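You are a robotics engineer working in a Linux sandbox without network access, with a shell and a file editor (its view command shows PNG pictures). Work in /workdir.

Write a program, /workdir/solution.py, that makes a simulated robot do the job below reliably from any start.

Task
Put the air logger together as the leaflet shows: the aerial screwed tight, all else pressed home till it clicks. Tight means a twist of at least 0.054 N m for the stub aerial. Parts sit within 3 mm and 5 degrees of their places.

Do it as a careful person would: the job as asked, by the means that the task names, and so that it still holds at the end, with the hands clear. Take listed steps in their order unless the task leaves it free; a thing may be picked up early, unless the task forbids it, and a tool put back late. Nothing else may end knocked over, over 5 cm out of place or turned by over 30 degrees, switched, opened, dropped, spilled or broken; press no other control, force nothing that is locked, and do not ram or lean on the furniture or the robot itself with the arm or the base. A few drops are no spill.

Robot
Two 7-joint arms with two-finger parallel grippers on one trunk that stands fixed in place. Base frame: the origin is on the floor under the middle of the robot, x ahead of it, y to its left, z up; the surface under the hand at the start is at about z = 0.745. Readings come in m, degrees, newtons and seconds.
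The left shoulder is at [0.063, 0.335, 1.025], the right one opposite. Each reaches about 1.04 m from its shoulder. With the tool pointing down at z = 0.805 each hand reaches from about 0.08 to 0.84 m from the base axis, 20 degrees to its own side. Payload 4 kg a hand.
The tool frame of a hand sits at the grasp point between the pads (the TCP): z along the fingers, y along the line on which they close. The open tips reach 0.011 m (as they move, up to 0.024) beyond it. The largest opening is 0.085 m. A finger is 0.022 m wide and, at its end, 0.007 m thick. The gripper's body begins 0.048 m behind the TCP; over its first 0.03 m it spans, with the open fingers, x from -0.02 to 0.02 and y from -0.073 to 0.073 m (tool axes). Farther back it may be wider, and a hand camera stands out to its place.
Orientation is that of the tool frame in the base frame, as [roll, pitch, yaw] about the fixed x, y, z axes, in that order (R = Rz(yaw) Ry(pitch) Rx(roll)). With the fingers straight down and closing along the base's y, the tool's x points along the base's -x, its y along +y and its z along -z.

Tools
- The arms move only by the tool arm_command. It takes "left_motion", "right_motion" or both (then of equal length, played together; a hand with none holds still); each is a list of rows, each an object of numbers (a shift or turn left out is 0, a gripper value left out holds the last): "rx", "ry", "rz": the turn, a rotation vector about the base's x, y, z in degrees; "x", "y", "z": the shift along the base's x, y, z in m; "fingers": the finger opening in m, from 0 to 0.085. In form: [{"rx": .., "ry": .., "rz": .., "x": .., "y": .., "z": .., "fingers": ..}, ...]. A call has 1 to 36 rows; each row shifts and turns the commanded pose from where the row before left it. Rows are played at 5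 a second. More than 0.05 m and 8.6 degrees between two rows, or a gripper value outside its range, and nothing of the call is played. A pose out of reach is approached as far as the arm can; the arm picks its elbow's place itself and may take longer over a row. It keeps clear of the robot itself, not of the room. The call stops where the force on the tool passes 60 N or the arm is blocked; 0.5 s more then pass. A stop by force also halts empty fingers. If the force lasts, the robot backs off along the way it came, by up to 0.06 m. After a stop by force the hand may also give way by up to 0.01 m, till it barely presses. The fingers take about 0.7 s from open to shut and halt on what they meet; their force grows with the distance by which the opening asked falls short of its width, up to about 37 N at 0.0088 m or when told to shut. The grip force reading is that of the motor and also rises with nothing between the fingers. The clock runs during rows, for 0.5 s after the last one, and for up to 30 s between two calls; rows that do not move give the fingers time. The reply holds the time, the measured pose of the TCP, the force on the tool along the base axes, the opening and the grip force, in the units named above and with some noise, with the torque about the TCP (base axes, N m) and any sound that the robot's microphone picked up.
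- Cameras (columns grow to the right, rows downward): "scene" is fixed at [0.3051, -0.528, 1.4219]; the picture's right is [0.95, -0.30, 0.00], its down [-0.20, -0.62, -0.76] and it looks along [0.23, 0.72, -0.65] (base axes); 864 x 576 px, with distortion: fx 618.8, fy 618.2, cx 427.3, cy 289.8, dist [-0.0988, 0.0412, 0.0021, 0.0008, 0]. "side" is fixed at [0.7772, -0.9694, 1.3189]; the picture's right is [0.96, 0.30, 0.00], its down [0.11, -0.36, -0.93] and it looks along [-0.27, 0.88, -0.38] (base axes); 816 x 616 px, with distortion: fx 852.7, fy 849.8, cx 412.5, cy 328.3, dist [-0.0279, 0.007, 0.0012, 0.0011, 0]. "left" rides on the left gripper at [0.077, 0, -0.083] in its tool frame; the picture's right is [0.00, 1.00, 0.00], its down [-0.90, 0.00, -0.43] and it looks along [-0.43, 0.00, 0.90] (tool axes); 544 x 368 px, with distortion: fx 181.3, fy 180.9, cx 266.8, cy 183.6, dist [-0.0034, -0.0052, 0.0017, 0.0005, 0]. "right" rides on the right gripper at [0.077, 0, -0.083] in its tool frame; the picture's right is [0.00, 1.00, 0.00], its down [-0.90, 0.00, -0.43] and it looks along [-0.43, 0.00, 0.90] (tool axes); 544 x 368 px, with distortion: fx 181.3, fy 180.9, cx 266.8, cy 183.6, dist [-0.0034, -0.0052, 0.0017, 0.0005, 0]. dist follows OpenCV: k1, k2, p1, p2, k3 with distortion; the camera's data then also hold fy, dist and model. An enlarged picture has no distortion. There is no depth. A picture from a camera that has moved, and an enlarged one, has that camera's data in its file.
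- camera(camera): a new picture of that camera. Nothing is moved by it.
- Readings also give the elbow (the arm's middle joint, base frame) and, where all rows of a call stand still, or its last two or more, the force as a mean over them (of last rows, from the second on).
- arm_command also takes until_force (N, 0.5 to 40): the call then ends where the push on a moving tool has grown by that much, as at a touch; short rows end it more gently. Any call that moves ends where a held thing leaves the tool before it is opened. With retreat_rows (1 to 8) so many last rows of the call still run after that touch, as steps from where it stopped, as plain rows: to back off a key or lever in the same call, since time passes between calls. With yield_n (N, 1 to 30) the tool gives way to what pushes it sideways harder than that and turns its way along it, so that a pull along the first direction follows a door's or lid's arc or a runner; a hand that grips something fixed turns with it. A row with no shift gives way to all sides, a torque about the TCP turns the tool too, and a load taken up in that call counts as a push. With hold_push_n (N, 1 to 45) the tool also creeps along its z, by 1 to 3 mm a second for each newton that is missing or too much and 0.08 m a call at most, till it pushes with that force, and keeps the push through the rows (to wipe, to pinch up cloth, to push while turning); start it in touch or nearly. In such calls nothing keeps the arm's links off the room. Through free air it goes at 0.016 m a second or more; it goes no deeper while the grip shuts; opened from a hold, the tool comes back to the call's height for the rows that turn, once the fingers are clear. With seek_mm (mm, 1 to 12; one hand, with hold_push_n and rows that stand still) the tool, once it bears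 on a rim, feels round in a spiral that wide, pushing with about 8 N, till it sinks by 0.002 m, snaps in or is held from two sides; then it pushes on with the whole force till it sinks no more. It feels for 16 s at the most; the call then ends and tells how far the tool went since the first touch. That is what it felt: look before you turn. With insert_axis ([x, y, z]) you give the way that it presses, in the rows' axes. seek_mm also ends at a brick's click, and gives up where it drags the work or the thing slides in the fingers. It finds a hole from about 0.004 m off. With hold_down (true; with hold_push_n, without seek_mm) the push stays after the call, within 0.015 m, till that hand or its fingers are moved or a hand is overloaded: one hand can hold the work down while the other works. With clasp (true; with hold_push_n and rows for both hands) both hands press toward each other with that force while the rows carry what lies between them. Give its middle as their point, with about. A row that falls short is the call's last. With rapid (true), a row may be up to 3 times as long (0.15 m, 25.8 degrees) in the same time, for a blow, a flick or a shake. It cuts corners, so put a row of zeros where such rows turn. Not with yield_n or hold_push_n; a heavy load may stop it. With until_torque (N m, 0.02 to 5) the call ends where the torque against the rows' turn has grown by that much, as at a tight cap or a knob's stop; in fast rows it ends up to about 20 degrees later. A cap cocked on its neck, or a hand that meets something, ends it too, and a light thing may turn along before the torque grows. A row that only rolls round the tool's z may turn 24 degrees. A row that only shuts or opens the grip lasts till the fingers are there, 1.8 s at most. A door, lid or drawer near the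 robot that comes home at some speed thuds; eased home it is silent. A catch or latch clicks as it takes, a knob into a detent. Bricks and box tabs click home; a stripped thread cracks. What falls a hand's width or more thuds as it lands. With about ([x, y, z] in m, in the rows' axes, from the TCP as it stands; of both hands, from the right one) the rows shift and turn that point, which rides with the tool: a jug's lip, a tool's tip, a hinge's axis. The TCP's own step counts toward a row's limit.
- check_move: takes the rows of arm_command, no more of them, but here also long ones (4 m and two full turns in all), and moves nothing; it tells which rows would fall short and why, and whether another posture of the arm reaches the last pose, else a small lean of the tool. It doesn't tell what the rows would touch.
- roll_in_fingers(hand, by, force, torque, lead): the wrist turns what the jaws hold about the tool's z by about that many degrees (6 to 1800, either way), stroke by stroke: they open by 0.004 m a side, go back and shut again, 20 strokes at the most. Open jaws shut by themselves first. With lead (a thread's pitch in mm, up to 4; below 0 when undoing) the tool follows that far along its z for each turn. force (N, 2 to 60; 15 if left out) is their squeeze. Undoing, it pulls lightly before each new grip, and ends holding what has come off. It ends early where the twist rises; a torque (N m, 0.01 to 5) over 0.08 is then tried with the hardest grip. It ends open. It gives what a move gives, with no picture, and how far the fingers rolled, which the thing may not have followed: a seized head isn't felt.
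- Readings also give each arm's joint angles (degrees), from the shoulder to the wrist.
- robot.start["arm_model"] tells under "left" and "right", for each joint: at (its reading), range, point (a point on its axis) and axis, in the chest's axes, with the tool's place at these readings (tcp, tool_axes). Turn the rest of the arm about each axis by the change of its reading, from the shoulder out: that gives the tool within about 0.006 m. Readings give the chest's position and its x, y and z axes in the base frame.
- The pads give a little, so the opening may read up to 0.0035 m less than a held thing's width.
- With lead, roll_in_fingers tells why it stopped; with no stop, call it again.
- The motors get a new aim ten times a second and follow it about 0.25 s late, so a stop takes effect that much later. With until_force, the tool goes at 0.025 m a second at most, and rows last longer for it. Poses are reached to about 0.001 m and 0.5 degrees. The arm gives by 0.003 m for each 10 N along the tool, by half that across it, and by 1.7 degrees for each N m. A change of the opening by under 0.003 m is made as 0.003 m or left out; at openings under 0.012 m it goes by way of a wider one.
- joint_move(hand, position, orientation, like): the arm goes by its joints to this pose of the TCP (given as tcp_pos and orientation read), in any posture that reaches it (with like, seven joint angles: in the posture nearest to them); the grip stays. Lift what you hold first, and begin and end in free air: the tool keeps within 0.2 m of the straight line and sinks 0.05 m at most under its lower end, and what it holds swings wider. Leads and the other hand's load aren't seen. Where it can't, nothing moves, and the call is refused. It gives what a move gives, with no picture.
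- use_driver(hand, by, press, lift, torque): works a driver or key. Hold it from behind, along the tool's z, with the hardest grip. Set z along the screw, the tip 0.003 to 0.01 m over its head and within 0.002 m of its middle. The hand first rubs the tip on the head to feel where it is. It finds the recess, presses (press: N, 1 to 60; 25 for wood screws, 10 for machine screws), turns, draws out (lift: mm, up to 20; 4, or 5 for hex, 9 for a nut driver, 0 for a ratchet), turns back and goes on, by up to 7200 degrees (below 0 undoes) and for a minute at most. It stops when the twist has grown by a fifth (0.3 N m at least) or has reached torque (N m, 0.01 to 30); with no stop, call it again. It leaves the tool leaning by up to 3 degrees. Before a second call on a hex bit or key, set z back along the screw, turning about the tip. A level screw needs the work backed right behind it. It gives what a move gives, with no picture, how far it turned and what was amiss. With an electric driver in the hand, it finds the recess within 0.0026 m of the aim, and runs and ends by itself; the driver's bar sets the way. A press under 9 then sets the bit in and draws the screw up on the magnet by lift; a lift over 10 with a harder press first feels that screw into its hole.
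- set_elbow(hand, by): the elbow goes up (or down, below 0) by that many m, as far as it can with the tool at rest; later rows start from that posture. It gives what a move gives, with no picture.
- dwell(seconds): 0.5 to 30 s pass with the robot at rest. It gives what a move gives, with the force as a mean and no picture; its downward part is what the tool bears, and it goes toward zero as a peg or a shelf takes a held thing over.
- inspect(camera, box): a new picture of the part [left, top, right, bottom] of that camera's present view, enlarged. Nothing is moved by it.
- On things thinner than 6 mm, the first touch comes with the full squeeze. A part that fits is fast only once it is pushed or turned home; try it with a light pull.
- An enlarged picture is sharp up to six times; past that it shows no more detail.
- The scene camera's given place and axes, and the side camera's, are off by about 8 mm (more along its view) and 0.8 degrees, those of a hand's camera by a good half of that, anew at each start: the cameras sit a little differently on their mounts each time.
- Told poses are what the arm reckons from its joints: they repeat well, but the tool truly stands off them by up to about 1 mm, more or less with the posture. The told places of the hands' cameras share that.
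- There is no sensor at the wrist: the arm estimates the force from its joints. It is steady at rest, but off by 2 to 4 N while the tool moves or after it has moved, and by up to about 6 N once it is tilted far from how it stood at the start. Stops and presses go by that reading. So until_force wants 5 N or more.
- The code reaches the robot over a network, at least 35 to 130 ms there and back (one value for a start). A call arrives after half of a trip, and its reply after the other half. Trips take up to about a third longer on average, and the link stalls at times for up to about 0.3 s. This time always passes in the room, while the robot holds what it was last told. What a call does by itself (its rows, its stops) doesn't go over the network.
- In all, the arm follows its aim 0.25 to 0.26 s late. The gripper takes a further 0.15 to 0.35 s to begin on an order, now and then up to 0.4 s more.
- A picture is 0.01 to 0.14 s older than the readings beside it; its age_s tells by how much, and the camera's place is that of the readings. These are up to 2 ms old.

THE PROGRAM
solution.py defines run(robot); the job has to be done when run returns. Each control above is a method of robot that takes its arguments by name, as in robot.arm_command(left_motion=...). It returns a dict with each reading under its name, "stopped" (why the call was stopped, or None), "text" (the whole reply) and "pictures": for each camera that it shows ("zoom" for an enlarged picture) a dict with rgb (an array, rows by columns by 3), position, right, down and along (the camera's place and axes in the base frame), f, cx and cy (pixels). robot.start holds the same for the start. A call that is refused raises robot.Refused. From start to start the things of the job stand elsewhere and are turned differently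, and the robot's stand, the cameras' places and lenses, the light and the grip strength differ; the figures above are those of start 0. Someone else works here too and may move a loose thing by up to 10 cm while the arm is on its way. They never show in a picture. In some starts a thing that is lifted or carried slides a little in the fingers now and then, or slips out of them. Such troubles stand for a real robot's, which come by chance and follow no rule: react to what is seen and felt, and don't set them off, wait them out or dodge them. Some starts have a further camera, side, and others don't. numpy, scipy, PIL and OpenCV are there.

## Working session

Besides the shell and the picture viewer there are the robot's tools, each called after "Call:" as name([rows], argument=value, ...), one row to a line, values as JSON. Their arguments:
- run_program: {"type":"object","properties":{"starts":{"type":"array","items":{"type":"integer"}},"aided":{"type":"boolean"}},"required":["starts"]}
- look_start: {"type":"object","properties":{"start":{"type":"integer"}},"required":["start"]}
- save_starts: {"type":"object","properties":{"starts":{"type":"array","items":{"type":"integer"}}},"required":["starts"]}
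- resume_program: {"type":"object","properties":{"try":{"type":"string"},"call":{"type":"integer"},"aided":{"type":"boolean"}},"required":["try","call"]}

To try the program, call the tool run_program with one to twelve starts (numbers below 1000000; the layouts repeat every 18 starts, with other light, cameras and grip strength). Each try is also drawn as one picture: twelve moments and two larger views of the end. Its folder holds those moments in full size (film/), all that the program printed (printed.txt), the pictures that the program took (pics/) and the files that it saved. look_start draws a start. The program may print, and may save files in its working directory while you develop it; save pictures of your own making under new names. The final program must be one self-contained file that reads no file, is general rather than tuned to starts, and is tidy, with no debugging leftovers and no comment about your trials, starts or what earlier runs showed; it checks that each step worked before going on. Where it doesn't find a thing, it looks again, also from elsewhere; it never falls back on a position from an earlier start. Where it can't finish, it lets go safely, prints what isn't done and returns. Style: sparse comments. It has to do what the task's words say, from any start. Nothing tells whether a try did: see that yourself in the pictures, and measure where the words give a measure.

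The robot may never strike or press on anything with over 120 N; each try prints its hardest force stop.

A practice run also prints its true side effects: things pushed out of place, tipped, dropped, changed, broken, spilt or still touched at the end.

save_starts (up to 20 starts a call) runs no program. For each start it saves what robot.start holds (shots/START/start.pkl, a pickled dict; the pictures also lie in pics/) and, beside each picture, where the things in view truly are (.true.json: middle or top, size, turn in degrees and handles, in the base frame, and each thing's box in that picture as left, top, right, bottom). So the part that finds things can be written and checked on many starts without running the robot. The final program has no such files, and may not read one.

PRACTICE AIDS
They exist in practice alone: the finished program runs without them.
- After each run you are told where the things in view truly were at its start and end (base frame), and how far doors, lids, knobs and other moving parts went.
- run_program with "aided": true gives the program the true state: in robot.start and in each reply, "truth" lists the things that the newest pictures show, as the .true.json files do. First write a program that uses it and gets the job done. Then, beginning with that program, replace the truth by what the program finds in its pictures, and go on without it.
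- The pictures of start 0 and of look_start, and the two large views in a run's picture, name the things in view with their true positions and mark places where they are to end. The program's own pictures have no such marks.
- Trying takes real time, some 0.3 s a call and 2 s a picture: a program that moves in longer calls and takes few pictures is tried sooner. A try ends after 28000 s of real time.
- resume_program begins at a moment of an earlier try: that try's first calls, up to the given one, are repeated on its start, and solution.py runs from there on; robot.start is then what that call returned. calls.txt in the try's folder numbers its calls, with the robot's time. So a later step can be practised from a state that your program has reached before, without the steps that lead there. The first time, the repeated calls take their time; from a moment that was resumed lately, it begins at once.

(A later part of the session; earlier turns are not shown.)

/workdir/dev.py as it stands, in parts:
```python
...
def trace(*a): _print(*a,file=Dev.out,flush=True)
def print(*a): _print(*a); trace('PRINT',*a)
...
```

```bash
cd /workdir; for s in 3 6 13; do echo == $s; grep -E '^(recheck base|touch|wiggled|DONE|PRINT|shift|put_down|plan|roll|examine|stroke)' runs/025_start$s/trace.txt | cut -c1-200 | tail -42; done
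```

```text
== 3
recheck base 0.9 [498.02 122.83 745.     0.    -0.   -33.38] [ 0.17 -0.4  -0.06] true-est [-0.02  0.17  0.5 ] tilt 0
touch [0.14 0.09 1.4 ]  
recheck base 0.98 [497.4  123.22 745.     0.    -0.   -33.54] [-0.73 -0.01 -0.17] true-est [-0.4  -0.22  0.5 ] tilt 0
DONE cover ['snap'] 0.98 height [ 0.01 -0.    0.25] seat err [ 0. -0.  0.] tilt 0
plan left -19.854741342308515 345
recheck base 0.99 [496.62 122.92 745.     0.    -0.   -33.48] [-0.49 -0.68  0.06] true-est [0.38 0.08 0.5 ] tilt 0
recheck base 1.0 [496.79 122.99 745.     0.    -0.   -33.54] [ 0.11  0.16 -0.06] true-est [0.21 0.01 0.5 ] tilt 0
touch [-0.46  0.24  1.1 ]  
recheck base 0.95 [496.51 123.13 745.     0.    -0.   -33.53] [-0.31 -0.04  0.01] true-est [ 0.49 -0.13  0.5 ] tilt 0
DONE inlet cap ['snap'] 0.84 height [ 0.01 -0.18  0.67] seat err [-0.03  0.22  0.6 ] tilt 0
plan left -19.939189009891763 315
recheck base 0.95 [497.1  123.23 745.     0.    -0.   -33.47] [0.43 0.41 0.07] true-est [-0.1  -0.23  0.5 ] tilt 0
recheck base 0.97 [497.06 123.56 745.     0.    -0.   -33.55] [-0.21  0.25 -0.08] true-est [-0.06 -0.56  0.5 ] tilt 0
touch [ 0.6   0.44 -0.42]  
recheck base 0.98 [496.7  123.65 745.     0.    -0.   -33.66] [-0.35 -0.12 -0.11] true-est [-0.7   0.35  0.5 ] tilt 0
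DONE menu knob ['snap'] 0.94 height [0.   0.15 0.12] seat err [0.11 0.39 0.  ] tilt 0
plan left -7.763488193963475 0
recheck base 0.93 [496.15 123.29 745.     0.    -0.   -33.68] [-0.26 -0.6  -0.02] true-est [-0.15  0.71  0.5 ] tilt 0
recheck base 0.89 [496.34 123.36 745.     0.    -0.   -33.66] [0.12 0.15 0.01] true-est [-0.34  0.64  0.5 ] tilt 0
touch [ 0.03 -0.37  3.9 ]  
stroke 3.6 [ 45.2  33.8  31.  113.  -26.4  40.4 -24.3] seat err [0.07 0.66 3.  ] tilt 0
stroke 3.2 [ 64.6  45.9  64.3 113.9 -51.9  55.5   0.4] seat err [ 0.9  -0.14  3.  ] tilt 0
stroke 2.8000000000000003 [ 70.6  61.3  84.5 113.9 -65.1  74.4  12.1] seat err [0.07 0.66 3.  ] tilt 0
stroke 2.4000000000000004 [ 71.   62.7  86.2 113.9 -66.   76.   12.8] seat err [-0.49  0.13  2.  ] tilt 0
stroke 2.0000000000000004 [ 71.2  64.2  87.6 114.  -66.9  77.7  13.7] seat err [ 0.07 -0.7   2.  ] tilt 0
stroke 1.6000000000000005 [ 71.3  65.7  89.1 113.9 -67.8  79.5  14.5] seat err [-0.49  0.13  2.  ] tilt 0
stroke 1.2000000000000006 [ 71.4  67.2  90.7 114.1 -68.7  81.2  15.3] seat err [0.34 0.69 1.  ] tilt 0
stroke 0.8000000000000006 [ 71.4  68.8  92.  114.  -69.6  83.1  15.8] seat err [0.34 0.69 1.  ] tilt 0
roll None 144.0
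roll the twist at the wrist rose to the torque asked for 111.0
roll the twist at the wrist rose to the torque asked for 1.0
recheck base 0.42 [489.38 114.77 745.     0.    -0.   -41.37] [ -1.03 -11.    -7.71] true-est [-2.38 -2.77  0.5 ] tilt 0
PRINT aerial: the base is not where it was
recheck base 0.93 [486.8  112.16 745.     0.    -0.   -44.02] [-0.36 -0.52  0.03] true-est [ 0.2  -0.16  0.5 ] tilt 0
recheck base 0.94 [486.58 112.51 745.     0.     0.   -43.96] [-0.4   0.1   0.06] true-est [ 0.42 -0.51  0.5 ] tilt 0
DONE aerial [] 0.85 height [ 0.22 -0.13  0.19] seat err [ 0.21 -0.06  0.  ] tilt 0
roll the twist at the wrist rose to the torque asked for 2.0
roll the twist at the wrist rose to the torque asked for 2.0
recheck base 0.93 [476.51 104.16 745.     0.     0.   -53.23] [ -1.45 -12.99  -9.27] true-est [-0.51 -0.16  0.5 ] tilt 0
DONE aerial [] 0.84 height [ 0.31 -0.13  0.59] seat err [0.   1.18 0.  ] tilt 0
PRINT The logger is assembled.
PRINT real 858 cpu 53 pictures 111
== 6
DONE gas sensor ['snap'] 0.87 height [-0.    0.21 -0.08] seat err [ 0.01 -0.07  0.4 ] tilt 0
plan left 2.5731588796735823 0
recheck base 0.88 [569.46 143.87 745.     0.    -0.   -91.19] [-0.54 -0.62  0.24] true-est [-0.46 -0.87  0.5 ] tilt 0
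touch [-0.21  0.18  1.12]  
recheck base 0.97 [569.56 144.24 745.    -0.    -0.   -91.11] [-0.38  0.09  0.08] true-est [-0.56 -0.24  0.5 ] tilt 0
DONE cover ['snap'] 0.96 height [ 0.01 -0.08  0.23] seat err [0. 0. 0.] tilt 0
shift right 0 15 0.19126475418384706
put_down 0.0 [460.   0. 745.   0.   0. -15.]
plan left -19.82330244944914 330
recheck base 0.98 [570.06 143.94 745.    -0.    -0.   -91.07] [-0.47  0.98 -0.05] true-est [-1.06  0.06  0.5 ] tilt 0
recheck base 0.96 [569.52 144.31 745.    -0.    -0.   -91.07] [-0.35 -0.54  0.  ] true-est [-0.52 -0.31  0.5 ] tilt 0
touch [-0.41  0.13  0.8 ]  
recheck base 0.9 [569.58 144.02 745.    -0.    -0.   -91.23] [ 0.29  0.07 -0.17] true-est [-0.58 -0.02  0.5 ] tilt 0
DONE inlet cap ['snap'] 0.64 height [-0.01 -0.23  0.61] seat err [ 0.   -0.31  0.6 ] tilt 0
plan left -19.93611958084115 345
PRINT menu knob: the menu knob is not where it was
plan left -19.44842041322039 0
recheck base 0.91 [569.92 143.63 745.    -0.    -0.   -91.23] [0.38 0.34 0.  ] true-est [-0.92  0.37  0.5 ] tilt 0
recheck base 0.96 [570.09 143.46 745.    -0.    -0.   -91.25] [ 0.16  0.18 -0.02] true-est [-1.09  0.54  0.5 ] tilt 0
touch [0.42 0.52 0.32]  
recheck base 0.95 [569.62 143.72 745.    -0.    -0.   -91.43] [-0.25 -0.48 -0.18] true-est [-0.62  0.28  0.5 ] tilt 0
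DONE menu knob ['snap'] 0.92 height [-0.01  0.24  0.19] seat err [ 0.02 -0.74  0.  ] tilt 0
plan left 10.852132118148335 0
recheck base 0.91 [569.56 143.99 745.    -0.    -0.   -91.29] [-0.27 -0.07  0.14] true-est [-0.56  0.01  0.5 ] tilt 0
recheck base 0.88 [569.5  144.06 745.    -0.    -0.   -91.29] [-0.07 -0.06 -0.01] true-est [-0.5  -0.06  0.5 ] tilt 0
touch [-0.42 -0.71  3.83]  
stroke 3.6 [ 49.1  64.4  76.9  89.9 -63.8  78.2   6.7] seat err [-0.01 -0.36  3.  ] tilt 0
stroke 3.2 [ 49.7  66.4  80.   90.1 -66.2  80.6   8.1] seat err [0. 1. 3.] tilt 0
stroke 2.8000000000000003 [ 49.8  67.3  81.1  90.1 -67.3  81.6   8.8] seat err [0.48 0.9  3.  ] tilt 0
stroke 2.4000000000000004 [ 50.   68.6  82.8  90.  -68.5  83.2   9.3] seat err [-0.41 -0.2   2.  ] tilt 0
stroke 2.0000000000000004 [ 50.2  69.5  84.2  90.1 -69.6  84.5   9.9] seat err [ 0.48 -0.45  2.  ] tilt 0
stroke 1.6000000000000005 [ 50.3  70.7  85.5  90.1 -70.7  85.7  10.2] seat err [-0.51  0.8   2.  ] tilt 0
stroke 1.2000000000000006 [ 50.4  71.6  87.   90.1 -71.7  87.1  10.8] seat err [-0.41 -0.2   1.  ] tilt 0
stroke 0.8000000000000006 [ 50.6  72.7  88.3  90.1 -72.7  88.2  11.1] seat err [-0.41 -0.2   1.  ] tilt 0
roll None 144.0
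roll None 144.0
roll the twist at the wrist rose to the torque asked for 2.0
roll the twist at the wrist rose to the torque asked for 1.0
recheck base 0.89 [559.26 144.17 745.    -0.    -0.   -98.18] [  0.12 -10.25  -6.89] true-est [-1.25 -0.17  0.5 ] tilt 0
DONE aerial [] 0.89 height [0.18 0.12 0.67] seat err [0.08 1.17 0.  ] tilt 0
PRINT The logger is assembled.
PRINT real 765 cpu 39 pictures 103
== 13
recheck base 0.85 [452.68 113.05 745.    -0.     0.   -86.89] [-0.25 -0.39 -0.16] true-est [ 0.32 -1.05  0.5 ] tilt 0
touch [ 0.16 -0.09  1.11]  
recheck base 0.98 [452.7  112.81 745.    -0.    -0.   -86.96] [ 0.23  0.01 -0.07] true-est [ 0.3  -0.81  0.5 ] tilt 0
DONE cover ['snap'] 0.97 height [-0.   -0.08  0.51] seat err [ 0. -0.  0.] tilt 0
plan left -19.803651696759193 330
recheck base 1.0 [452.63 112.67 745.    -0.    -0.   -86.97] [ 0.14 -0.09 -0.01] true-est [ 0.37 -0.67  0.5 ] tilt 0
recheck base 0.97 [452.64 112.99 745.    -0.    -0.   -87.01] [-0.32  0.03 -0.04] true-est [ 0.36 -0.99  0.5 ] tilt 0
touch [-0.21  0.42  0.39]  snap
recheck base 0.92 [452.09 112.87 745.    -0.    -0.   -86.94] [ 0.09 -0.56  0.07] true-est [ 0.91 -0.87  0.5 ] tilt 0
DONE inlet cap ['snap'] 0.78 height [ 0.   -0.11  0.79] seat err [-0.03 -0.06  0.6 ] tilt 0
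plan left -19.89728714807942 330
recheck base 0.92 [452.46 112.43 745.    -0.    -0.   -86.93] [0.46 0.35 0.01] true-est [ 0.54 -0.43  0.5 ] tilt 0
recheck base 0.95 [452.85 112.65 745.    -0.    -0.   -86.95] [-0.2   0.4  -0.02] true-est [ 0.15 -0.65  0.5 ] tilt 0
touch [ 0.26 -0.08  0.23]  
recheck base 0.95 [452.52 112.58 745.    -0.    -0.   -87.2 ] [ 0.06 -0.33 -0.26] true-est [-0.52  0.42  0.5 ] tilt 0
DONE menu knob ['snap'] 0.91 height [0.   0.25 0.34] seat err [0.11 0.23 0.  ] tilt 0
plan left 8.740143108075628 0
recheck base 0.93 [451.82 112.83 745.    -0.    -0.   -87.14] [-0.29 -0.69  0.06] true-est [0.18 0.17 0.5 ] tilt 0
recheck base 0.92 [451.9  112.88 745.    -0.    -0.   -87.04] [-0.05  0.08  0.1 ] true-est [0.1  0.12 0.5 ] tilt 0
touch [ 0.37 -0.3   3.8 ]  
stroke 3.6 [ 45.9  36.   38.3 112.  -32.2  43.1  -1.8] seat err [-0.15 -0.91  3.  ] tilt 0
stroke 3.2 [ 59.3  45.5  62.2 112.5 -50.6  54.9  15.7] seat err [-0.06 -0.28  3.  ] tilt 0
stroke 2.8000000000000003 [ 66.2  60.2  82.8 112.8 -64.3  72.9  27.8] seat err [-0.15 -0.91  3.  ] tilt 0
stroke 2.4000000000000004 [ 66.5  63.   85.8 112.6 -65.9  76.5  29.5] seat err [-0.02  0.72  2.  ] tilt 0
stroke 2.0000000000000004 [ 66.6  64.5  87.3 112.7 -67.1  78.1  30.3] seat err [-0.02  0.72  2.  ] tilt 0
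stroke 1.6000000000000005 [ 66.8  66.   88.8 112.7 -67.9  79.8  31. ] seat err [-0.02  0.72  2.  ] tilt 0
stroke 1.2000000000000006 [ 66.8  66.7  89.3 112.7 -68.4  80.6  31.3] seat err [-0.02  0.72  1.  ] tilt 0
stroke 0.8000000000000006 [ 66.7  67.2  90.  112.7 -68.7  81.5  31.8] seat err [-0.02  0.72  1.  ] tilt 0
roll None 144.0
roll the twist at the wrist rose to the torque asked for 111.0
roll the twist at the wrist rose to the torque asked for 1.0
recheck base 0.3 [443.68 113.08 745.    -0.     0.   -93.66] [-0.63 -8.2  -6.62] true-est [-6.68  0.92  0.5 ] tilt 0
PRINT aerial: the base is not where it was
recheck base 0.9 [436.08 114.09 745.     0.     0.   -99.23] [ 0.42 -0.59 -0.08] true-est [ 0.92 -0.09  0.5 ] tilt 0
recheck base 0.9 [436.07 113.88 745.     0.     0.   -99.2 ] [0.21 0.03 0.03] true-est [0.93 0.12 0.5 ] tilt 0
DONE aerial [] 0.86 height [0.18 0.1  0.05] seat err [ 0.07 -0.19  0.  ] tilt 0
roll the twist at the wrist rose to the torque asked for 2.0
roll the twist at the wrist rose to the torque asked for 2.0
recheck base 0.9 [ 431.07  115.51  745.      0.      0.   -103.31] [-0.81 -5.19 -4.11] true-est [ 0.93 -0.51  0.5 ] tilt 0
DONE aerial [] 0.83 height [0.28 0.15 0.11] seat err [-0.1   0.44  0.  ] tilt 0
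PRINT The logger is assembled.
PRINT real 758 cpu 41 pictures 97
```

```bash
cd /workdir; for s in 3 6; do echo == $s; awk '/^stroke 0.8/{f=1} f' runs/025_start$s/trace.txt | cut -c1-330 | head -48; done
```

```text
== 3
stroke 0.8000000000000006 [ 71.4  68.8  92.  114.  -69.6  83.1  15.8] seat err [0.34 0.69 1.  ] tilt 0
  [319] 533s fasten/screw l [431.5 166.7 818.3] [-179.7, 0.0, -118.1] o=18.9 F=[1.6, 1.7, -0.8] {'by': 144, 'force': 30, 'torque': 0.07, 'lead': 1.0}   {'fingers rolled': 144.0, 'strokes': 2}
roll None 144.0
  [320] 536s screw/wind_back l [431.1 167.1 818.6] [179.3, -0.4, 26.6] o=18.9 F=[0.6, 1.0, -2.6]    
  [321] 537s screw/wind_back l [431.3 166.7 818.5] [179.7, 0.2, 26.4] o=18.9 F=[0.5, 1.4, -2.6]    
  [322] 553s fasten/screw l [431.1 166.6 818.1] [179.8, -0.2, -57.9] o=18.9 F=[-0.1, 3.6, -1.7] {'by': 144, 'force': 30, 'torque': 0.07, 'lead': 1.0}  STOP the twist at the wrist rose to the torque asked for {'fingers rolled': 111.0, 'strokes': 3}
roll the twist at the wrist rose to the torque asked for 111.0
  [323] 555s screw/wind_back l [431.5 167.1 818.1] [179.9, 0.0, 26.4] o=18.9 F=[0.3, 0.6, -2.3]    
  [324] 556s screw/wind_back l [431.4 167.1 818.2] [179.9, 0.1, 26.3] o=18.9 F=[0.2, 0.6, -2.4]    
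  [325] 557s stroke/fingers l [431.4 166.6 818.3] [179.8, 0.0, 26.8] o=12.1 F=[-0.1, -0.2, -2.4]    
  [326] 558s screw/stroke l [431.5 166.7 818.2] [179.8, 0.0, 26.8] o=12.1 F=[-2.9, 0.7, 11.5]    
  [327] 559s screw/stroke l [431.7 166.4 817.3] [-180.0, 0.0, 10.8] o=12.4 F=[-2.4, 2.3, 10.0]    
  [328] 560s screw/stroke l [431.  167.1 817.5] [-179.9, 0.1, 10.6] o=12.4 F=[0.3, 0.9, -0.9]    
  [329] 562s stroke/fingers l [431.8 166.2 818.5] [-179.9, 0.1, 10.6] o=21.3 F=[0.4, 1.4, -1.6]    
  [330] 562s screw/wind_back l [431.  166.9 818.2] [-179.9, -0.2, 26.6] o=21.3 F=[0.4, 1.7, -1.5]    
  [331] 563s screw/wind_back l [431.1 166.8 818.3] [-179.9, -0.2, 26.6] o=21.3 F=[0.3, 1.6, -1.5]    
  [332] 575s fasten/screw l [430.9 166.5 818.6] [-180.0, -0.2, 25.1] o=18.9 F=[1.0, 1.9, -1.1] {'by': 144, 'force': 30, 'torque': 0.07, 'lead': 1.0}  STOP the twist at the wrist rose to the torque asked for {'fingers rolled': 1.0, 'strokes': 2}
roll the twist at the wrist rose to the torque asked for 1.0
  [333] 576s fasten/screw l [430.9 167.3 893.5] [-180.0, -0.3, 25.1] o=18.9 F=[1.7, 1.4, -0.6]    
recheck base 0.42 [489.38 114.77 745.     0.    -0.   -41.37] [ -1.03 -11.    -7.71] true-est [-2.38 -2.77  0.5 ] tilt 0
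PRINT aerial: the base is not where it was
  [335] 579s back_off/fingers l [430.9 167.1 893.6] [-179.9, -0.2, 25.1] o=26.9 F=[1.5, 1.4, -0.6]    
  [336] 583s survey/travel l [ 380.1  250.2 1040.4] [180.0, 0.2, 0.0] o=26.9 F=[0.3, 1.4, -2.9]  q=[ 35   4  23 104  -2  73 -12]  
  [338] 585s survey/travel l [ 570.4  250.2 1040.1] [-179.9, -0.1, 0.2] o=26.9 F=[1.5, 0.6, -1.1]  q=[ 20  30  20  69 -10  83  -2]  
  [340] 588s survey/travel l [ 569.2   -0.7 1040.3] [180.0, -0.1, 0.3] o=26.9 F=[0.5, 0.9, -0.7]  q=[ 40  45  21  42 -14  95 -26]  
  [342] 590s survey/travel l [ 379.7   -0.2 1040.5] [-179.8, -0.1, -0.1] o=26.9 F=[1.3, 1.5, -2.1]  q=[ 59  22  20  82  -7  78 -39]  
discover base [486. 108.] 0.92 [487.42 112.28 745.     0.    -0.   -44.04]
  [345] 595s straddle/fingers l [ 380.2   -0.2 1040.2] [-179.8, 0.0, 0.0] o=26.9 F=[1.4, 1.4, -2.4]    
  [346] 597s straddle/travel l [430.6 166.9 903.1] [-180.0, 0.2, 16.1] o=26.9 F=[1.3, 1.7, -0.8]  q=[ 38  23  20 107 -10  51 -29]  
recheck base 0.93 [486.8  112.16 745.     0.    -0.   -44.02] [-0.36 -0.52  0.03] true-est [ 0.2  -0.16  0.5 ] tilt 0
recheck base 0.94 [486.58 112.51 745.     0.     0.   -43.96] [-0.4   0.1   0.06] true-est [ 0.42 -0.51  0.5 ] tilt 0
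DONE aerial [] 0.85 height [ 0.22 -0.13  0.19] seat err [ 0.21 -0.06  0.  ] tilt 0
  [350] 601s screw/straddle l [429.9 166.5 818.7] [-179.9, 0.2, 16.0] o=26.9 F=[0.4, 1.2, -1.8]    
  [351] 613s fasten/screw l [429.7 166.4 818.6] [-179.9, 0.0, 13.9] o=18.9 F=[-0.5, 1.7, -2.1] {'by': 144, 'force': 30, 'torque': 0.07, 'lead': 1.0}  STOP the twist at the wrist rose to the torque asked for {'fingers rolled': 2.0, 'strokes': 2}
roll the twist at the wrist rose to the torque asked for 2.0
  [352] 614s screw/wind_back l [429.7 166.4 818.6] [-179.9, 0.0, 16.3] o=18.9 F=[0.3, 2.1, -1.9]    
  [353] 615s screw/wind_back l [430.6 167.1 818.5] [-179.9, 0.0, 16.3] o=18.9 F=[-0.4, 1.9, -1.6]    
  [354] 616s stroke/fingers l [430.6 166.8 818.5] [-179.9, -0.1, 16.1] o=12.1 F=[-0.1, 1.7, -1.5]    
  [355] 617s screw/stroke l [430.6 166.8 818.4] [-179.9, -0.1, 16.2] o=12.1 F=[-3.0, 3.4, 11.8]    
  [356] 618s screw/stroke l [430.7 166.8 817.7] [180.0, -0.4, 0.2] o=12.4 F=[-3.1, 3.5, 10.2]    
  [357] 619s screw/stroke l [430.1 166.4 818.1] [-179.9, -0.3, 0.3] o=12.4 F=[0.3, 2.2, -2.2]    
  [358] 620s stroke/fingers l [430.3 166.4 818.2] [179.8, 0.1, 0.3] o=21.3 F=[-0.3, 1.6, -2.2]    
  [359] 621s screw/wind_back l [430.4 167.  818.3] [179.8, 0.1, 16.1] o=21.3 F=[0.6, 3.4, -2.4]    
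  [360] 622s screw/wind_back l [430.5 167.1 818.4] [179.8, 0.1, 16.0] o=21.3 F=[0.5, 3.4, -2.6]    
  [361] 634s fasten/screw l [430.6 166.9 818.4] [180.0, 0.0, 14.3] o=18.9 F=[0.3, 2.3, -1.1] {'by': 144, 'force': 30, 'torque': 0.07, 'lead': 1.0}  STOP the twist at the wrist rose to the torque asked for {'fingers rolled': 2.0, 'strokes': 2}
roll the twist at the wrist rose to the torque asked for 2.0
  [362] 635s fasten/screw l [430.4 166.7 893.2] [180.0, -0.1, 14.3] o=18.9 F=[0.9, 2.6, -1.7]    
recheck base 0.93 [476.51 104.16 745.     0.     0.   -53.23] [ -1.45 -12.99  -9.27] true-est [-0.51 -0.16  0.5 ] tilt 0
== 6
stroke 0.8000000000000006 [ 50.6  72.7  88.3  90.1 -72.7  88.2  11.1] seat err [-0.41 -0.2   1.  ] tilt 0
  [335] 526s fasten/screw l [571.  222.1 818.7] [-179.8, 0.1, -115.8] o=18.9 F=[-0.5, 0.4, 0.8] {'by': 144, 'force': 30, 'torque': 0.07, 'lead': 1.0}   {'fingers rolled': 144.0, 'strokes': 2}
roll None 144.0
  [336] 529s screw/wind_back l [570.9 221.8 818.3] [179.6, -0.5, 28.2] o=18.9 F=[0.2, 0.6, -0.5]    
  [337] 530s screw/wind_back l [570.9 222.2 818.5] [179.7, 0.0, 28.2] o=18.9 F=[0.7, -1.1, 0.1]    
  [338] 539s fasten/screw l [571.6 222.5 818.1] [-179.9, -0.1, -115.7] o=18.9 F=[0.7, 0.2, 0.6] {'by': 144, 'force': 30, 'torque': 0.07, 'lead': 1.0}   {'fingers rolled': 144.0, 'strokes': 2}
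roll None 144.0
  [339] 542s screw/wind_back l [571.4 222.  817.6] [-179.9, 0.0, 28.7] o=18.9 F=[0.5, -0.5, 0.7]    
  [340] 542s screw/wind_back l [571.4 222.1 817.8] [-179.9, 0.0, 28.5] o=18.9 F=[0.5, -0.4, 0.8]    
  [341] 554s fasten/screw l [570.9 221.5 817.9] [180.0, 0.1, 24.9] o=18.9 F=[1.5, 0.2, -0.3] {'by': 144, 'force': 30, 'torque': 0.07, 'lead': 1.0}  STOP the twist at the wrist rose to the torque asked for {'fingers rolled': 2.0, 'strokes': 2}
roll the twist at the wrist rose to the torque asked for 2.0
  [342] 555s screw/wind_back l [571.  221.5 818. ] [-180.0, 0.0, 28.6] o=18.9 F=[1.5, 0.5, -0.1]    
  [343] 556s screw/wind_back l [571.  221.5 818.1] [-180.0, 0.0, 28.5] o=18.9 F=[1.5, 0.5, 0.0]    
  [344] 558s stroke/fingers l [571.7 222.  818.2] [179.9, 0.1, 28.6] o=12.4 F=[-0.1, -0.7, 1.0]    
  [345] 558s screw/stroke l [571.7 222.1 818.1] [179.9, 0.1, 28.6] o=12.4 F=[-3.2, -0.2, 12.1]    
  [346] 559s screw/stroke l [572.4 221.8 817.3] [179.7, -0.2, 12.9] o=12.0 F=[-0.6, -0.7, 11.1]    
  [347] 560s screw/stroke l [571.9 221.8 817.4] [179.8, -0.2, 12.9] o=12.0 F=[2.4, -1.2, 0.4]    
  [348] 562s stroke/fingers l [571.4 221.9 818.4] [179.8, -0.2, 12.4] o=21.2 F=[1.0, -0.3, 0.7]    
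  [349] 562s screw/wind_back l [571.1 221.8 818.4] [-179.9, -0.2, 28.5] o=21.2 F=[0.7, -1.0, -0.3]    
  [350] 563s screw/wind_back l [571.1 222.  818.4] [-179.9, -0.1, 28.5] o=21.2 F=[0.6, -1.0, -0.4]    
  [351] 575s fasten/screw l [571.1 222.1 818.5] [-179.8, -0.2, 26.7] o=18.9 F=[1.0, 1.0, -1.2] {'by': 144, 'force': 30, 'torque': 0.07, 'lead': 1.0}  STOP the twist at the wrist rose to the torque asked for {'fingers rolled': 1.0, 'strokes': 2}
roll the twist at the wrist rose to the torque asked for 1.0
  [352] 576s fasten/screw l [570.7 222.  893.9] [-179.9, -0.2, 26.7] o=18.9 F=[0.6, 0.0, 0.2]    
recheck base 0.89 [559.26 144.17 745.    -0.    -0.   -98.18] [  0.12 -10.25  -6.89] true-est [-1.25 -0.17  0.5 ] tilt 0
DONE aerial [] 0.89 height [0.18 0.12 0.67] seat err [0.08 1.17 0.  ] tilt 0
  [355] 580s withdraw/rise l [570.5 221.9 964.9] [-179.9, -0.2, 26.7] o=18.9 F=[0.6, -0.3, -0.4]    
PRINT The logger is assembled.
PRINT real 765 cpu 39 pictures 103
```

```bash
cd /workdir; ls exp; cat runs/023_start6/printed.txt | cut -c1-220 | head -70; ls runs/023_start6; cat runs/022_start6/printed.txt | cut -c1-220 | head -50
```

```text
ba.pkl
ba.py
chaos.py
collect.py
d1.pkl
dims.py
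dims2.py
head.py
lib0.py
lib1.py
reach.py
scale.py
scale2.py
t1.py
t10.py
t11.py
t12.py
t13.py
t14.py
t15.py
t16.py
t17.py
t2.py
t3.py
t4.py
t5.py
t6.py
t7.py
t8.py
t9.py
      [([0.568, 0.143, 0.768], -92.0), ([0.57, 0.221, 0.82], -87.0)]
roll 491 [570.7 222.3 819.6] [179.9, 0.0, -175.8] o 0.0189   {'fingers rolled': 144.0}
      [([0.567, 0.144, 0.768], -92.0), ([0.569, 0.222, 0.82], 129.0)]
roll 504 [568.9 222.4 818.1] [-180.0, 0.1, -175.7] o 0.0189   {'fingers rolled': 144.0}
      [([0.567, 0.144, 0.768], -92.0), ([0.569, 0.222, 0.82], -15.0)]
roll 516 [571.6 221.8 819. ] [179.8, 0.0, -176.1] o 0.0189   {'fingers rolled': 144.0}
      [([0.567, 0.143, 0.768], -93.0), ([0.571, 0.221, 0.819], -160.0)]
roll 536 [569.8 222.1 818.8] [-180.0, 0.0, -110.8] o 0.0189 the twist at the wrist rose to the torque asked for  {'fingers rolled': 110.0}
      [([0.563, 0.145, 0.768], -95.0), ([0.569, 0.223, 0.819], 61.0)]
roll 550 [569.8 222.1 819.2] [179.8, 0.0, -33.3] o 0.0189 the twist at the wrist rose to the torque asked for  {'fingers rolled': 2.0}
      [([0.562, 0.145, 0.768], -94.0), ([0.568, 0.222, 0.819], 58.0)]
roll 564 [570.3 221.5 818.1] [179.9, 0.1, -34.4] o 0.0189 the twist at the wrist rose to the torque asked for  {'fingers rolled': 2.0}
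      [([0.562, 0.144, 0.768], -94.0), ([0.568, 0.222, 0.819], 58.0)]
roll 578 [570.5 221.6 818.3] [-179.9, 0.0, -34.2] o 0.0189 the twist at the wrist rose to the torque asked for  {'fingers rolled': 1.0}
      [([0.562, 0.145, 0.768], -94.0), ([0.568, 0.223, 0.819], 58.0)]
roll 591 [570.  221.5 817.9] [-179.8, 0.0, -34.3] o 0.0189 the twist at the wrist rose to the torque asked for  {'fingers rolled': 2.0}
      [([0.562, 0.145, 0.768], -94.0), ([0.567, 0.223, 0.819], 59.0)]
nudge 598 [570.4 221.3 819. ] [-179.8, 0.1, -56.2] o 0.0212   {}
      [([0.562, 0.146, 0.768], -94.0), ([0.567, 0.224, 0.819], 54.0)]
nudge 606 [570.5 221.7 819.1] [-179.6, -0.1, -55.9] o 0.0212   {}
      [([0.561, 0.148, 0.768], -94.0), ([0.566, 0.226, 0.819], 54.0)]
nudge 614 [569.9 220.9 818.5] [-180.0, 0.0, -56.1] o 0.0212   {}
      [([0.559, 0.148, 0.768], -94.0), ([0.565, 0.226, 0.819], 54.0)]
calls.txt
film
film.png
pics
printed.txt
solution.py
   keys [] [('logger base', [0.568, 0.143, 0.768], -92.0), ('stub aerial', [0.57, 0.221, 0.82], -87.0)]
pressed [570.4 221.5 819.3] [179.8, 0.1, -31.6] o 0.0124 F [-2.0, 1.6, 10.3] T [0.21, 0.19, -0.09]  
turned [570.3 221.4 819.4] [-180.0, 0.1, -32.8] o 0.0124 F [1.4, 0.6, -0.5] T [0.1, 0.27, -0.06] stopped in row 2 (left hand): the torque grew by the amount asked; the 
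rest [570.3 221.5 819.4] [-180.0, 0.1, -32.8] o 0.0124 F [1.4, -0.1, -0.3] T [0.08, 0.27, -0.06]  
up [570.2 221.4 821.5] [-179.8, 0.2, -32.8] o 0.0124 F [1.2, -0.2, -2.4] T [0.24, 0.17, -0.14]  
stroke 0 1
   keys [] [('logger base', [0.568, 0.144, 0.768], -92.0), ('stub aerial', [0.57, 0.222, 0.82], -88.0)]
pressed [570.3 221.9 818.9] [179.8, -0.2, -31.8] o 0.0124 F [-2.0, 0.7, 11.9] T [0.08, 0.3, -0.02]  
turned [570.2 221.8 818.8] [-179.9, 0.1, -53.3] o 0.0124 F [2.1, -0.1, 1.2] T [0.07, 0.32, 0.0] stopped in row 5 (left hand): the torque grew by the amount asked; the 
rest [570.3 221.8 818.8] [-180.0, 0.1, -53.3] o 0.0124 F [1.3, -0.2, 1.4] T [0.07, 0.35, 0.0]  
up [569.9 221.6 820.8] [-179.8, 0.2, -53.3] o 0.0124 F [0.9, -0.1, -2.3] T [0.27, 0.09, -0.15]  
stroke 1 21
   keys [] [('logger base', [0.567, 0.144, 0.768], -92.0), ('stub aerial', [0.569, 0.222, 0.82], -110.0)]
pressed [570.2 221.7 819.4] [-179.9, 0.2, -31.9] o 0.012 F [-3.3, 2.2, 15.5] T [0.24, 0.31, -0.08]  
turned [570.1 221.6 819.4] [-179.8, 0.2, -36.1] o 0.012 F [-0.2, 0.6, 1.4] T [0.02, 0.1, 0.06] stopped in row 3 (left hand): the torque grew by the amount asked; the 
rest [570.1 221.6 819.4] [-179.9, 0.2, -36.1] o 0.012 F [-0.1, 0.2, 1.3] T [0.0, 0.11, 0.04]  
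up [569.9 221.6 821.5] [-179.7, 0.4, -36.1] o 0.012 F [1.5, -0.2, -2.6] T [0.21, 0.32, 0.02]  
stroke 2 4
   keys [] [('logger base', [0.567, 0.145, 0.768], -91.0), ('stub aerial', [0.569, 0.223, 0.82], -114.0)]
pressed [570.8 221.9 818.8] [-179.7, 0.0, -32.1] o 0.0124 F [-1.8, 2.3, 10.9] T [0.03, -0.05, -0.04]  
turned [570.5 221.7 818.8] [-179.8, 0.2, -38.8] o 0.0124 F [0.7, 2.1, -0.7] T [-0.04, 0.14, -0.05] stopped in row 3 (left hand): the torque grew by the amount asked; the 
rest [570.6 221.7 818.8] [-179.8, 0.2, -38.8] o 0.0124 F [0.5, 1.2, -0.9] T [-0.06, 0.14, -0.04]  
up [570.6 221.5 820.7] [-179.6, 0.3, -38.8] o 0.0124 F [0.9, -0.7, -2.6] T [0.34, 0.17, 0.0]  
stroke 3 7
   keys [] [('logger base', [0.567, 0.145, 0.768], -91.0), ('stub aerial', [0.569, 0.223, 0.82], -120.0)]
pressed [569.6 222.2 819.1] [-179.5, 0.2, -32.1] o 0.0124 F [-2.5, 0.8, 11.4] T [0.33, 0.3, -0.01]  
turned [568.7 221.8 819. ] [-179.7, 0.1, -69.3] o 0.0124 F [0.9, 0.4, 1.2] T [0.25, 0.35, 0.02] stopped in row 8 (left hand): the torque grew by the amount asked; the 
rest [568.8 221.8 819.1] [-179.7, 0.1, -69.4] o 0.0124 F [0.8, -0.3, 0.9] T [0.22, 0.35, 0.01]  
up [569.7 221.7 821. ] [-179.7, 0.3, -69.4] o 0.0124 F [1.5, 0.3, -2.8] T [0.11, 0.3, -0.08]  
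stroke 4 37
   keys [] [('logger base', [0.567, 0.146, 0.768], -91.0), ('stub aerial', [0.568, 0.224, 0.82], -157.0)]
pressed [570.  222.  818.5] [-179.6, 0.0, -32.2] o 0.0124 F [-0.2, 1.7, 10.8] T [0.11, 0.3, -0.13]  
turned [569.8 221.8 818.5] [-179.7, 0.2, -38.2] o 0.0124 F [-0.4, -0.2, 0.3] T [0.36, 0.01, -0.01] stopped in row 3 (left hand): the torque grew by the amount asked; the 
rest [569.9 221.8 818.5] [-179.7, 0.2, -38.3] o 0.0124 F [-0.7, -0.5, 0.2] T [0.33, 0.01, -0.01]  
up [570.  221.6 821. ] [-179.5, 0.3, -38.3] o 0.0124 F [0.5, -0.5, -1.2] T [0.23, 0.04, -0.08]  
stroke 5 6
   keys [] [('logger base', [0.566, 0.146, 0.768], -91.0), ('stub aerial', [0.568, 0.224, 0.82], -163.0)]
pressed [570.6 222.  818.4] [-179.6, 0.3, -32.0] o 0.012 F [-2.2, 0.2, 11.3] T [0.33, 0.28, 0.0]  
turned [570.2 221.5 818.4] [-179.7, 0.4, -43.1] o 0.012 F [-0.6, -0.2, -0.3] T [0.26, 0.01, -0.01] stopped in row 4 (left hand): the torque grew by the amount asked; the 
rest [570.2 221.5 818.4] [-179.7, 0.4, -43.1] o 0.012 F [-0.3, -1.2, -0.5] T [0.25, 0.0, -0.01]  
up [570.  221.4 820.7] [-179.5, 0.5, -43.1] o 0.012 F [0.6, -0.8, -2.7] T [0.23, 0.14, -0.08]  
stroke 6 11
   keys [] [('logger base', [0.566, 0.146, 0.768], -91.0), ('stub aerial', [0.567, 0.224, 0.82], -174.0)]
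```

```bash
cd /workdir; python - <<'E'
import glob,re,ast
for f in sorted(glob.glob('runs/02[0145]_*/trace.txt')+glob.glob('runs/01[89]_*/trace.txt')):
    part=None
    for l in open(f):
        if l.startswith('regauge'):
            m=re.findall(r'\((?:np.float64\()?([\d.]+)\)?, (\[[^\]]*\])\)',l)
            sc,v=m[-1]; v=ast.literal_eval(v)
            if max(abs(x) for x in v[:3])>0.8 or abs(v[3])>1.5 or float(sc)<0.55: print(f[5:16],sc,v,l[l.find('true-est'):].strip(), end=' | '); part=1
        if l.startswith('DONE') and part: print('->',l[5:20]); part=None
        if l.startswith('PRINT') and 'real' not in l and 'assembled' not in l: print(f[5:16],l.strip())
E
```

```text
018_start0/ 0.98 [0.54, 0.04, -0.92, -0.22] true-est [-0.19 -1.46 -0.26] tilt 0 | -> dust sensor    
018_start0/ PRINT display: the display is not where it was
018_start0/ 0.84 [1.02, 0.07, -1.56, -3.17] true-est [-0.34 -0.48 -1.06] tilt 0 | -> display        
018_start0/ 0.91 [-0.01, 0.15, -0.94, 0.0] true-est [ 0.16 -0.34 -0.89] tilt 0 | -> cover      snap
018_start0/ 0.84 [0.13, -0.0, -0.33, -2.42] true-est [-0.52 -1.46  0.37] tilt 0 | -> inlet cap     s
018_start0/ PRINT menu knob: it slipped out of the fingers
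018_start0/ 0.94 [0.09, 0.04, -0.22, 3.25] true-est [ 1.19 -0.09 -0.13] tilt 0 | -> menu knob      
018_start1/ PRINT battery: the battery is not where it was
018_start1/ 0.96 [0.66, 0.01, 2.04, -1.68] true-est [-0.87 -0.06 -0.3 ] tilt 2 | -> dust sensor    
018_start1/ 0.91 [1.0, 0.02, -1.44, -2.19] true-est [-0.44  0.64 -1.4 ] tilt 0 | -> display        
018_start1/ 0.93 [0.96, -0.02, -1.24, -0.01] true-est [-0.24  0.16 -0.73] tilt 0 | -> gas sensor     
018_start1/ 0.95 [0.64, -0.03, -1.49, -1.01] true-est [-0.4  -0.24 -1.51] tilt 0 | -> inlet cap      
018_start2/ PRINT dust sensor: the base is not where it was
018_start2/ 0.79 [1.27, 0.19, -2.02, -2.1] true-est [-0.49  0.96 -2.31] tilt 0 | 018_start2/ PRINT display: it does not enter its place
018_start2/ 0.81 [-0.0, 0.01, 3.67, -0.0] true-est [-0.49  0.65 -2.35] tilt 2 | 018_start2/ PRINT display: it does not enter its place
018_start2/ PRINT display: it does not enter its place
018_start2/ PRINT display: it does not enter its place
018_start2/ PRINT display: it does not enter its place
018_start2/ PRINT display: it does not enter its place
018_start2/ PRINT display: it does not enter its place
018_start2/ PRINT display: it does not enter its place
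019_start2/ PRINT battery: it slipped out of the fingers
019_start2/ 0.86 [0.01, -0.04, 6.65, 0.0] true-est [-0.26 -0.06  0.33] tilt 0 | -> cover ['snap'] 
019_start2/ 0.98 [-0.0, -0.01, -1.67, -0.0] true-est [-0.36 -0.38  0.69] tilt 1 | -> menu knob ['sna
019_start4/ 0.0 [-0.0, 0.0, 0.0, 0.0] true-est [   1.39    0.51 -101.53] tilt 0 | 019_start4/ PRINT battery: it slipped out of the fingers
019_start4/ PRINT battery: not found: battery
019_start4/ PRINT battery: not found: battery
019_start4/ PRINT battery: not found: battery
019_start4/ PRINT battery: not found: battery
019_start4/ PRINT battery: not found: battery
019_start4/ PRINT battery: not found: battery
019_start4/ PRINT Not fitted: battery, dust sensor, display, gas sensor, cover, inlet cap, menu knob, aerial
019_start6/ 0.92 [-1.13, 0.11, 1.79, -3.11] true-est [-0.97 -2.31  2.45] tilt 1 | 019_start6/ 0.76 [-1.2, -0.01, -0.38, 8.68] true-est [-0.89 -2.21  3.2 ] tilt 16 | -> inlet cap [] 0.
019_start6/ PRINT inlet cap: it is not on its seat
019_start6/ PRINT inlet cap: not found: inlet cap
019_start6/ PRINT inlet cap: not found: inlet cap
019_start6/ PRINT inlet cap: not found: inlet cap
019_start6/ PRINT inlet cap: not found: inlet cap
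019_start6/ PRINT inlet cap: not found: inlet cap
019_start6/ PRINT inlet cap: not found: inlet cap
019_start6/ PRINT Not fitted: inlet cap, menu knob, aerial
019_start7/ PRINT battery: the battery is not where it was
019_start7/ 0.5 [-0.02, 0.03, -0.01, 0.0] true-est [0.01 0.27 0.97] tilt 0 | -> inlet cap ['sna
019_start7/ PRINT menu knob: the menu knob is not where it was
019_start7/ 1.0 [0.0, 0.06, 1.05, 0.0] true-est [-0.16  0.39  0.01] tilt 0 | -> aerial [] 0.84 
020_start0/ PRINT 5308 tilt
020_start0/ PRINT battery: no posture reaches there
020_start0/ 0.78 [-0.0, -0.32, 6.2, 0.0] true-est [-0.05 -0.71  0.55] tilt 2 | -> battery ['snap'
020_start0/ PRINT dust sensor: no posture reaches there
020_start0/ PRINT display: no posture reaches there
020_start0/ PRINT gas sensor: no posture reaches there
020_start0/ PRINT cover: test drop
020_start0/ PRINT inlet cap: no posture reaches there
020_start0/ PRINT menu knob: no posture reaches there
020_start0/ PRINT aerial: no posture reaches there
020_start1/ PRINT 3958 base
020_start1/ PRINT battery: the battery is not where it was
020_start1/ PRINT battery: test drop
020_start1/ 1.0 [0.01, -0.23, 2.95, -0.0] true-est [0.09 1.01 0.53] tilt 179 | -> battery [] 1.0 
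020_start1/ PRINT dust sensor: test drop
020_start1/ PRINT display: test drop
020_start1/ PRINT display: no posture reaches there
020_start1/ PRINT display: no posture reaches there
020_start1/ PRINT display: no posture reaches there
020_start1/ PRINT FAILED display
020_start1/ PRINT gas sensor: test drop
020_start1/ PRINT gas sensor: no hand can get at it
020_start1/ PRINT gas sensor: no hand can get at it
020_start1/ PRINT gas sensor: no hand can get at it
020_start1/ PRINT FAILED gas sensor
020_start1/ PRINT cover: test drop
020_start1/ 0.54 [0.0, -0.05, 0.0, 0.0] true-est [ 0.4  -0.58  0.38] tilt 180 | 020_start1/ 0.49 [0.0, -0.02, 0.0, 0.0] true-est [ 0.08 -0.68  0.28] tilt 180 | 020_start1/ 0.52 [0.0, -0.01, 0.0, 0.0] true-est [ 0.37 -0.56  0.52] tilt 180 | 020_start1/ 0.49 [0.0, 0.0, 0.0, 0.0] true-est [ 0.05 -0.7   0.16] tilt 180 | 020_start1/ 0.53 [0.0, -0.0, 0.0, 0.0] true-est [ 0.43 -0.67  0.1 ] tilt 180 | 020_start1/ 0.51 [0.0, 0.01, 0.0, 0.0] true-est [-0.46 -0.29  0.59] tilt 180 | 020_start1/ 0.52 [0.0, -0.01, 0.0, 0.0] true-est [ 0.1  -1.22  0.59] tilt 180 | 020_start1/ 0.49 [0.0, 0.0, 0.0, 0.0] true-est [-0.16 -0.61  0.38] tilt 180 | 020_start1/ 0.46 [-0.01, -0.14, 0.0, -0.0] true-est [-0.16 -0.76  0.12] tilt 179 | 020_start1/ 0.44 [-0.01, -0.06, -0.0, -0.0] true-est [ 0.61 -0.39  0.14] tilt 179 | 020_start1/ 0.36 [-0.01, -0.33, 0.0, -0.0] true-est [ 0.89 -0.15  0.23] tilt 178 | 020_start1/ 0.41 [-0.01, -0.23, 0.0, -0.0] true-est [-0.21 -0.46  0.64] tilt 178 | 020_start1/ PRINT cover: it has to be taken afresh
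020_start1/ 0.55 [0.01, -0.08, 5.5, 0.0] true-est [ 0.61 -0.44 -0.27] tilt 180 | 020_start1/ 0.49 [0.01, 0.05, -0.0, 0.01] true-est [ 0.43 -0.86  0.64] tilt 180 | 020_start1/ 0.52 [0.01, 0.01, -0.0, -0.0] true-est [ 0.85 -0.58  0.13] tilt 180 | 020_start1/ 0.48 [0.0, 0.01, -0.0, -0.0] true-est [ 0.32 -0.36  0.12] tilt 180 | 020_start1/ 0.52 [0.0, -0.01, -0.0, -0.0] true-est [-0.31 -0.69 -0.03] tilt 179 | 020_start1/ 0.48 [0.0, 0.02, -0.0, -0.0] true-est [-0.01 -0.67  0.26] tilt 179 | 020_start1/ 0.5 [0.0, -0.01, -0.0, -0.0] true-est [ 0.23 -0.64  0.47] tilt 180 | 020_start1/ 0.48 [0.0, 0.01, -0.0, -0.0] true-est [ 0.74 -0.91 -0.11] tilt 179 | 020_start1/ 0.29 [-0.0, -0.01, -0.0, -0.0] true-est [-0.44  0.27 -0.61] tilt 179 | 020_start1/ 0.32 [0.0, -0.2, -0.0, -0.0] true-est [ 0.63 -0.52 -0.81] tilt 178 | 020_start1/ PRINT cover: it has to be taken afresh
020_start1/ 0.53 [0.0, -0.08, -0.0, 0.0] true-est [ 0.52 -0.57  0.42] tilt 180 | 020_start1/ 0.49 [0.0, -0.03, -0.0, 0.0] true-est [ 0.27 -0.41  0.56] tilt 180 | 020_start1/ 0.52 [0.0, -0.02, -0.0, 0.0] true-est [ 0.49 -0.99  0.33] tilt 180 | 020_start1/ 0.49 [-0.0, 0.04, -0.0, 0.0] true-est [-0.15 -0.1  -0.06] tilt 180 | 020_start1/ 0.46 [0.0, -0.07, -0.0, 0.0] true-est [ 0.19 -0.48  0.52] tilt 179 | 020_start1/ 0.44 [0.0, -0.1, -0.0, 0.0] true-est [ 0.47 -0.94  0.07] tilt 179 | 020_start1/ 0.44 [0.0, -0.08, -0.0, 0.0] true-est [ 0.05 -0.68  0.3 ] tilt 179 | 020_start1/ 0.44 [0.0, -0.02, -0.0, 0.0] true-est [ 0.39 -1.33  0.93] tilt 179 | 020_start1/ 0.46 [0.01, 0.14, -0.0, 0.0] true-est [ 0.01 -0.3   0.56] tilt 180 | 020_start1/ 0.46 [0.0, 0.04, -0.0, 0.0] true-est [-0.22 -1.13  0.68] tilt 180 | 020_start1/ 0.5 [0.05, 0.11, -0.73, -5.58] true-est [-0.01 -0.27  0.37] tilt 174 | 020_start1/ 0.49 [0.0, -0.03, 0.0, -0.0] true-est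 [-0.02 -1.09  0.16] tilt 180 | 020_start1/ 0.51 [0.01, -0.01, -0.0, 0.0] true-est [-0.01 -0.72 -0.09] tilt 180 | 020_start1/ 0.49 [0.0, -0.0, -0.0, 0.0] true-est [-0.26 -0.81  0.19] tilt 180 | 020_start1/ 0.51 [0.01, -0.04, -0.0, 0.01] true-est [ 0.17 -0.71 -0.12] tilt 179 | 020_start1/ 0.47 [0.01, -0.02, -0.0, 0.0] true-est [ 0.7  -0.76  0.11] tilt 179 | 020_start1/ 0.5 [-0.01, 0.1, -0.0, -0.0] true-est [ 0.52 -0.7   0.5 ] tilt 180 | 020_start1/ PRINT cover: it has to be taken afresh
020_start1/ PRINT FAILED cover
020_start1/ PRINT inlet cap: test drop
020_start1/ PRINT inlet cap: the grip missed
020_start1/ PRINT inlet cap: not found: inlet cap
020_start1/ PRINT inlet cap: not found: inlet cap
020_start1/ PRINT FAILED inlet cap
020_start1/ PRINT menu knob: test drop
-> menu knob ['sna
020_start1/ PRINT aerial: test drop
020_start1/ PRINT REFUSED joint_move it found no way there; nothing moved
020_start1/ PRINT aerial: the robot refused a move (it found no way there; nothing moved)
020_start1/ PRINT REFUSED joint_move it found no way there; nothing moved
020_start1/ PRINT aerial: the robot refused a move (it found no way there; nothing moved)
020_start1/ 0.87 [-0.76, 0.76, 2.87, 1.79] true-est [ 135.62  -50.48 -101.56] tilt 0 | 020_start1/ PRINT REFUSED joint_move it found no way there; nothing moved
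020_start1/ PRINT aerial: the robot refused a move (it found no way there; nothing moved)
020_start1/ PRINT FAILED aerial
021_start4/ 1.0 [-0.02, 0.08, 1.55, 0.0] true-est [ 0.54 -0.28 -0.13] tilt 0 | -> battery ['snap'
021_start4/ 0.39 [0.01, -0.06, 0.0, 0.0] true-est [-1.98 -1.69 -0.5 ] tilt 5 | 021_start4/ 0.9 [-0.56, -0.24, 0.95, 3.3] true-est [-1.11  0.08  0.74] tilt 5 | 021_start4/ PRINT display: it has to be taken afresh
-> display ['snap'
021_start4/ PRINT aerial: it does not come tight
021_start4/ PRINT aerial: it is not on its post
021_start4/ PRINT REFUSED joint_move it found no way there; nothing moved
021_start4/ PRINT aerial: the robot refused a move (it found no way there; nothing moved)
021_start4/ PRINT aerial: it does not come tight
021_start4/ PRINT aerial: the base is not where it was
021_start4/ PRINT aerial: it is not on its post
021_start4/ PRINT REFUSED joint_move it found no way there; nothing moved
021_start4/ PRINT aerial: the robot refused a move (it found no way there; nothing moved)
021_start4/ PRINT Not fitted: aerial
021_start6/ PRINT aerial: the base is not where it was
021_start6/ PRINT aerial: the base is not where it was
021_start6/ PRINT aerial: the base is not where it was
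021_start6/ PRINT aerial: the base is not where it was
021_start6/ PRINT aerial: the fingers closed on nothing
021_start6/ PRINT aerial: the base is not where it was
021_start6/ PRINT aerial: the base is not where it was
021_start6/ PRINT Not fitted: aerial
024_start4/ 0.98 [-0.03, 0.0, 4.91, -2.37] true-est [ 0.46 -0.74 -0.01] tilt 3 | -> dust sensor ['s
024_start4/ 0.89 [0.0, -0.09, 3.53, 0.0] true-est [1.08 0.63 0.13] tilt 0 | -> cover ['snap'] 
024_start4/ 0.52 [-0.01, 0.01, -0.0, -0.0] true-est [-1.17  0.61 -0.21] tilt 0 | -> aerial [] 0.88 
024_start5/ PRINT display: the display is not where it was
024_start5/ PRINT inlet cap: it slipped out of the fingers
024_start9/ 1.0 [-0.01, -0.02, 2.82, 0.0] true-est [ 0.32 -0.22  0.22] tilt 0 | -> battery ['snap'
024_start9/ 0.95 [-0.0, -0.06, 5.34, 0.0] true-est [0.44 0.56 0.54] tilt 0 | -> cover ['snap'] 
024_start9/ PRINT inlet cap: the inlet cap is not where it was
025_start11 0.98 [-0.02, 0.01, 5.64, -0.0] true-est [-0.43 -0.08  0.31] tilt 4 | -> battery ['snap'
025_start11 0.89 [-0.01, -0.02, 4.24, 0.0] true-est [-0.34 -0.48  0.39] tilt 1 | -> dust sensor ['s
025_start11 PRINT display: it slipped out of the fingers
025_start11 PRINT menu knob: it slipped out of the fingers
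025_start12 1.0 [-0.07, -0.05, 7.78, -2.29] true-est [-1.25 -0.05  0.55] tilt 2 | -> battery ['snap'
025_start12 PRINT dust sensor: it slipped out of the fingers
025_start12 PRINT dust sensor: the dust sensor is not where it was
025_start12 PRINT display: it slipped out of the fingers
025_start12 0.53 [0.0, 0.02, 0.0, -0.0] true-est [-0.93 -0.39 -0.15] tilt 0 | -> inlet cap ['sna
025_start13 0.94 [-0.0, -0.1, 1.13, 0.0] true-est [-0.72 -0.49 -0.27] tilt 0 | -> display ['snap'
025_start13 PRINT aerial: the base is not where it was
025_start3/ PRINT battery: the battery is not where it was
025_start3/ PRINT dust sensor: it slipped out of the fingers
025_start3/ 0.81 [0.0, -0.01, 3.42, 0.0] true-est [-0.57 -0.16  0.72] tilt 0 | -> display ['snap'
025_start3/ 0.52 [0.0, -0.02, -0.0, -0.0] true-est [ 0.48 -0.    0.55] tilt 0 | -> inlet cap ['sna
025_start3/ PRINT aerial: the base is not where it was
025_start6/ PRINT menu knob: the menu knob is not where it was
```

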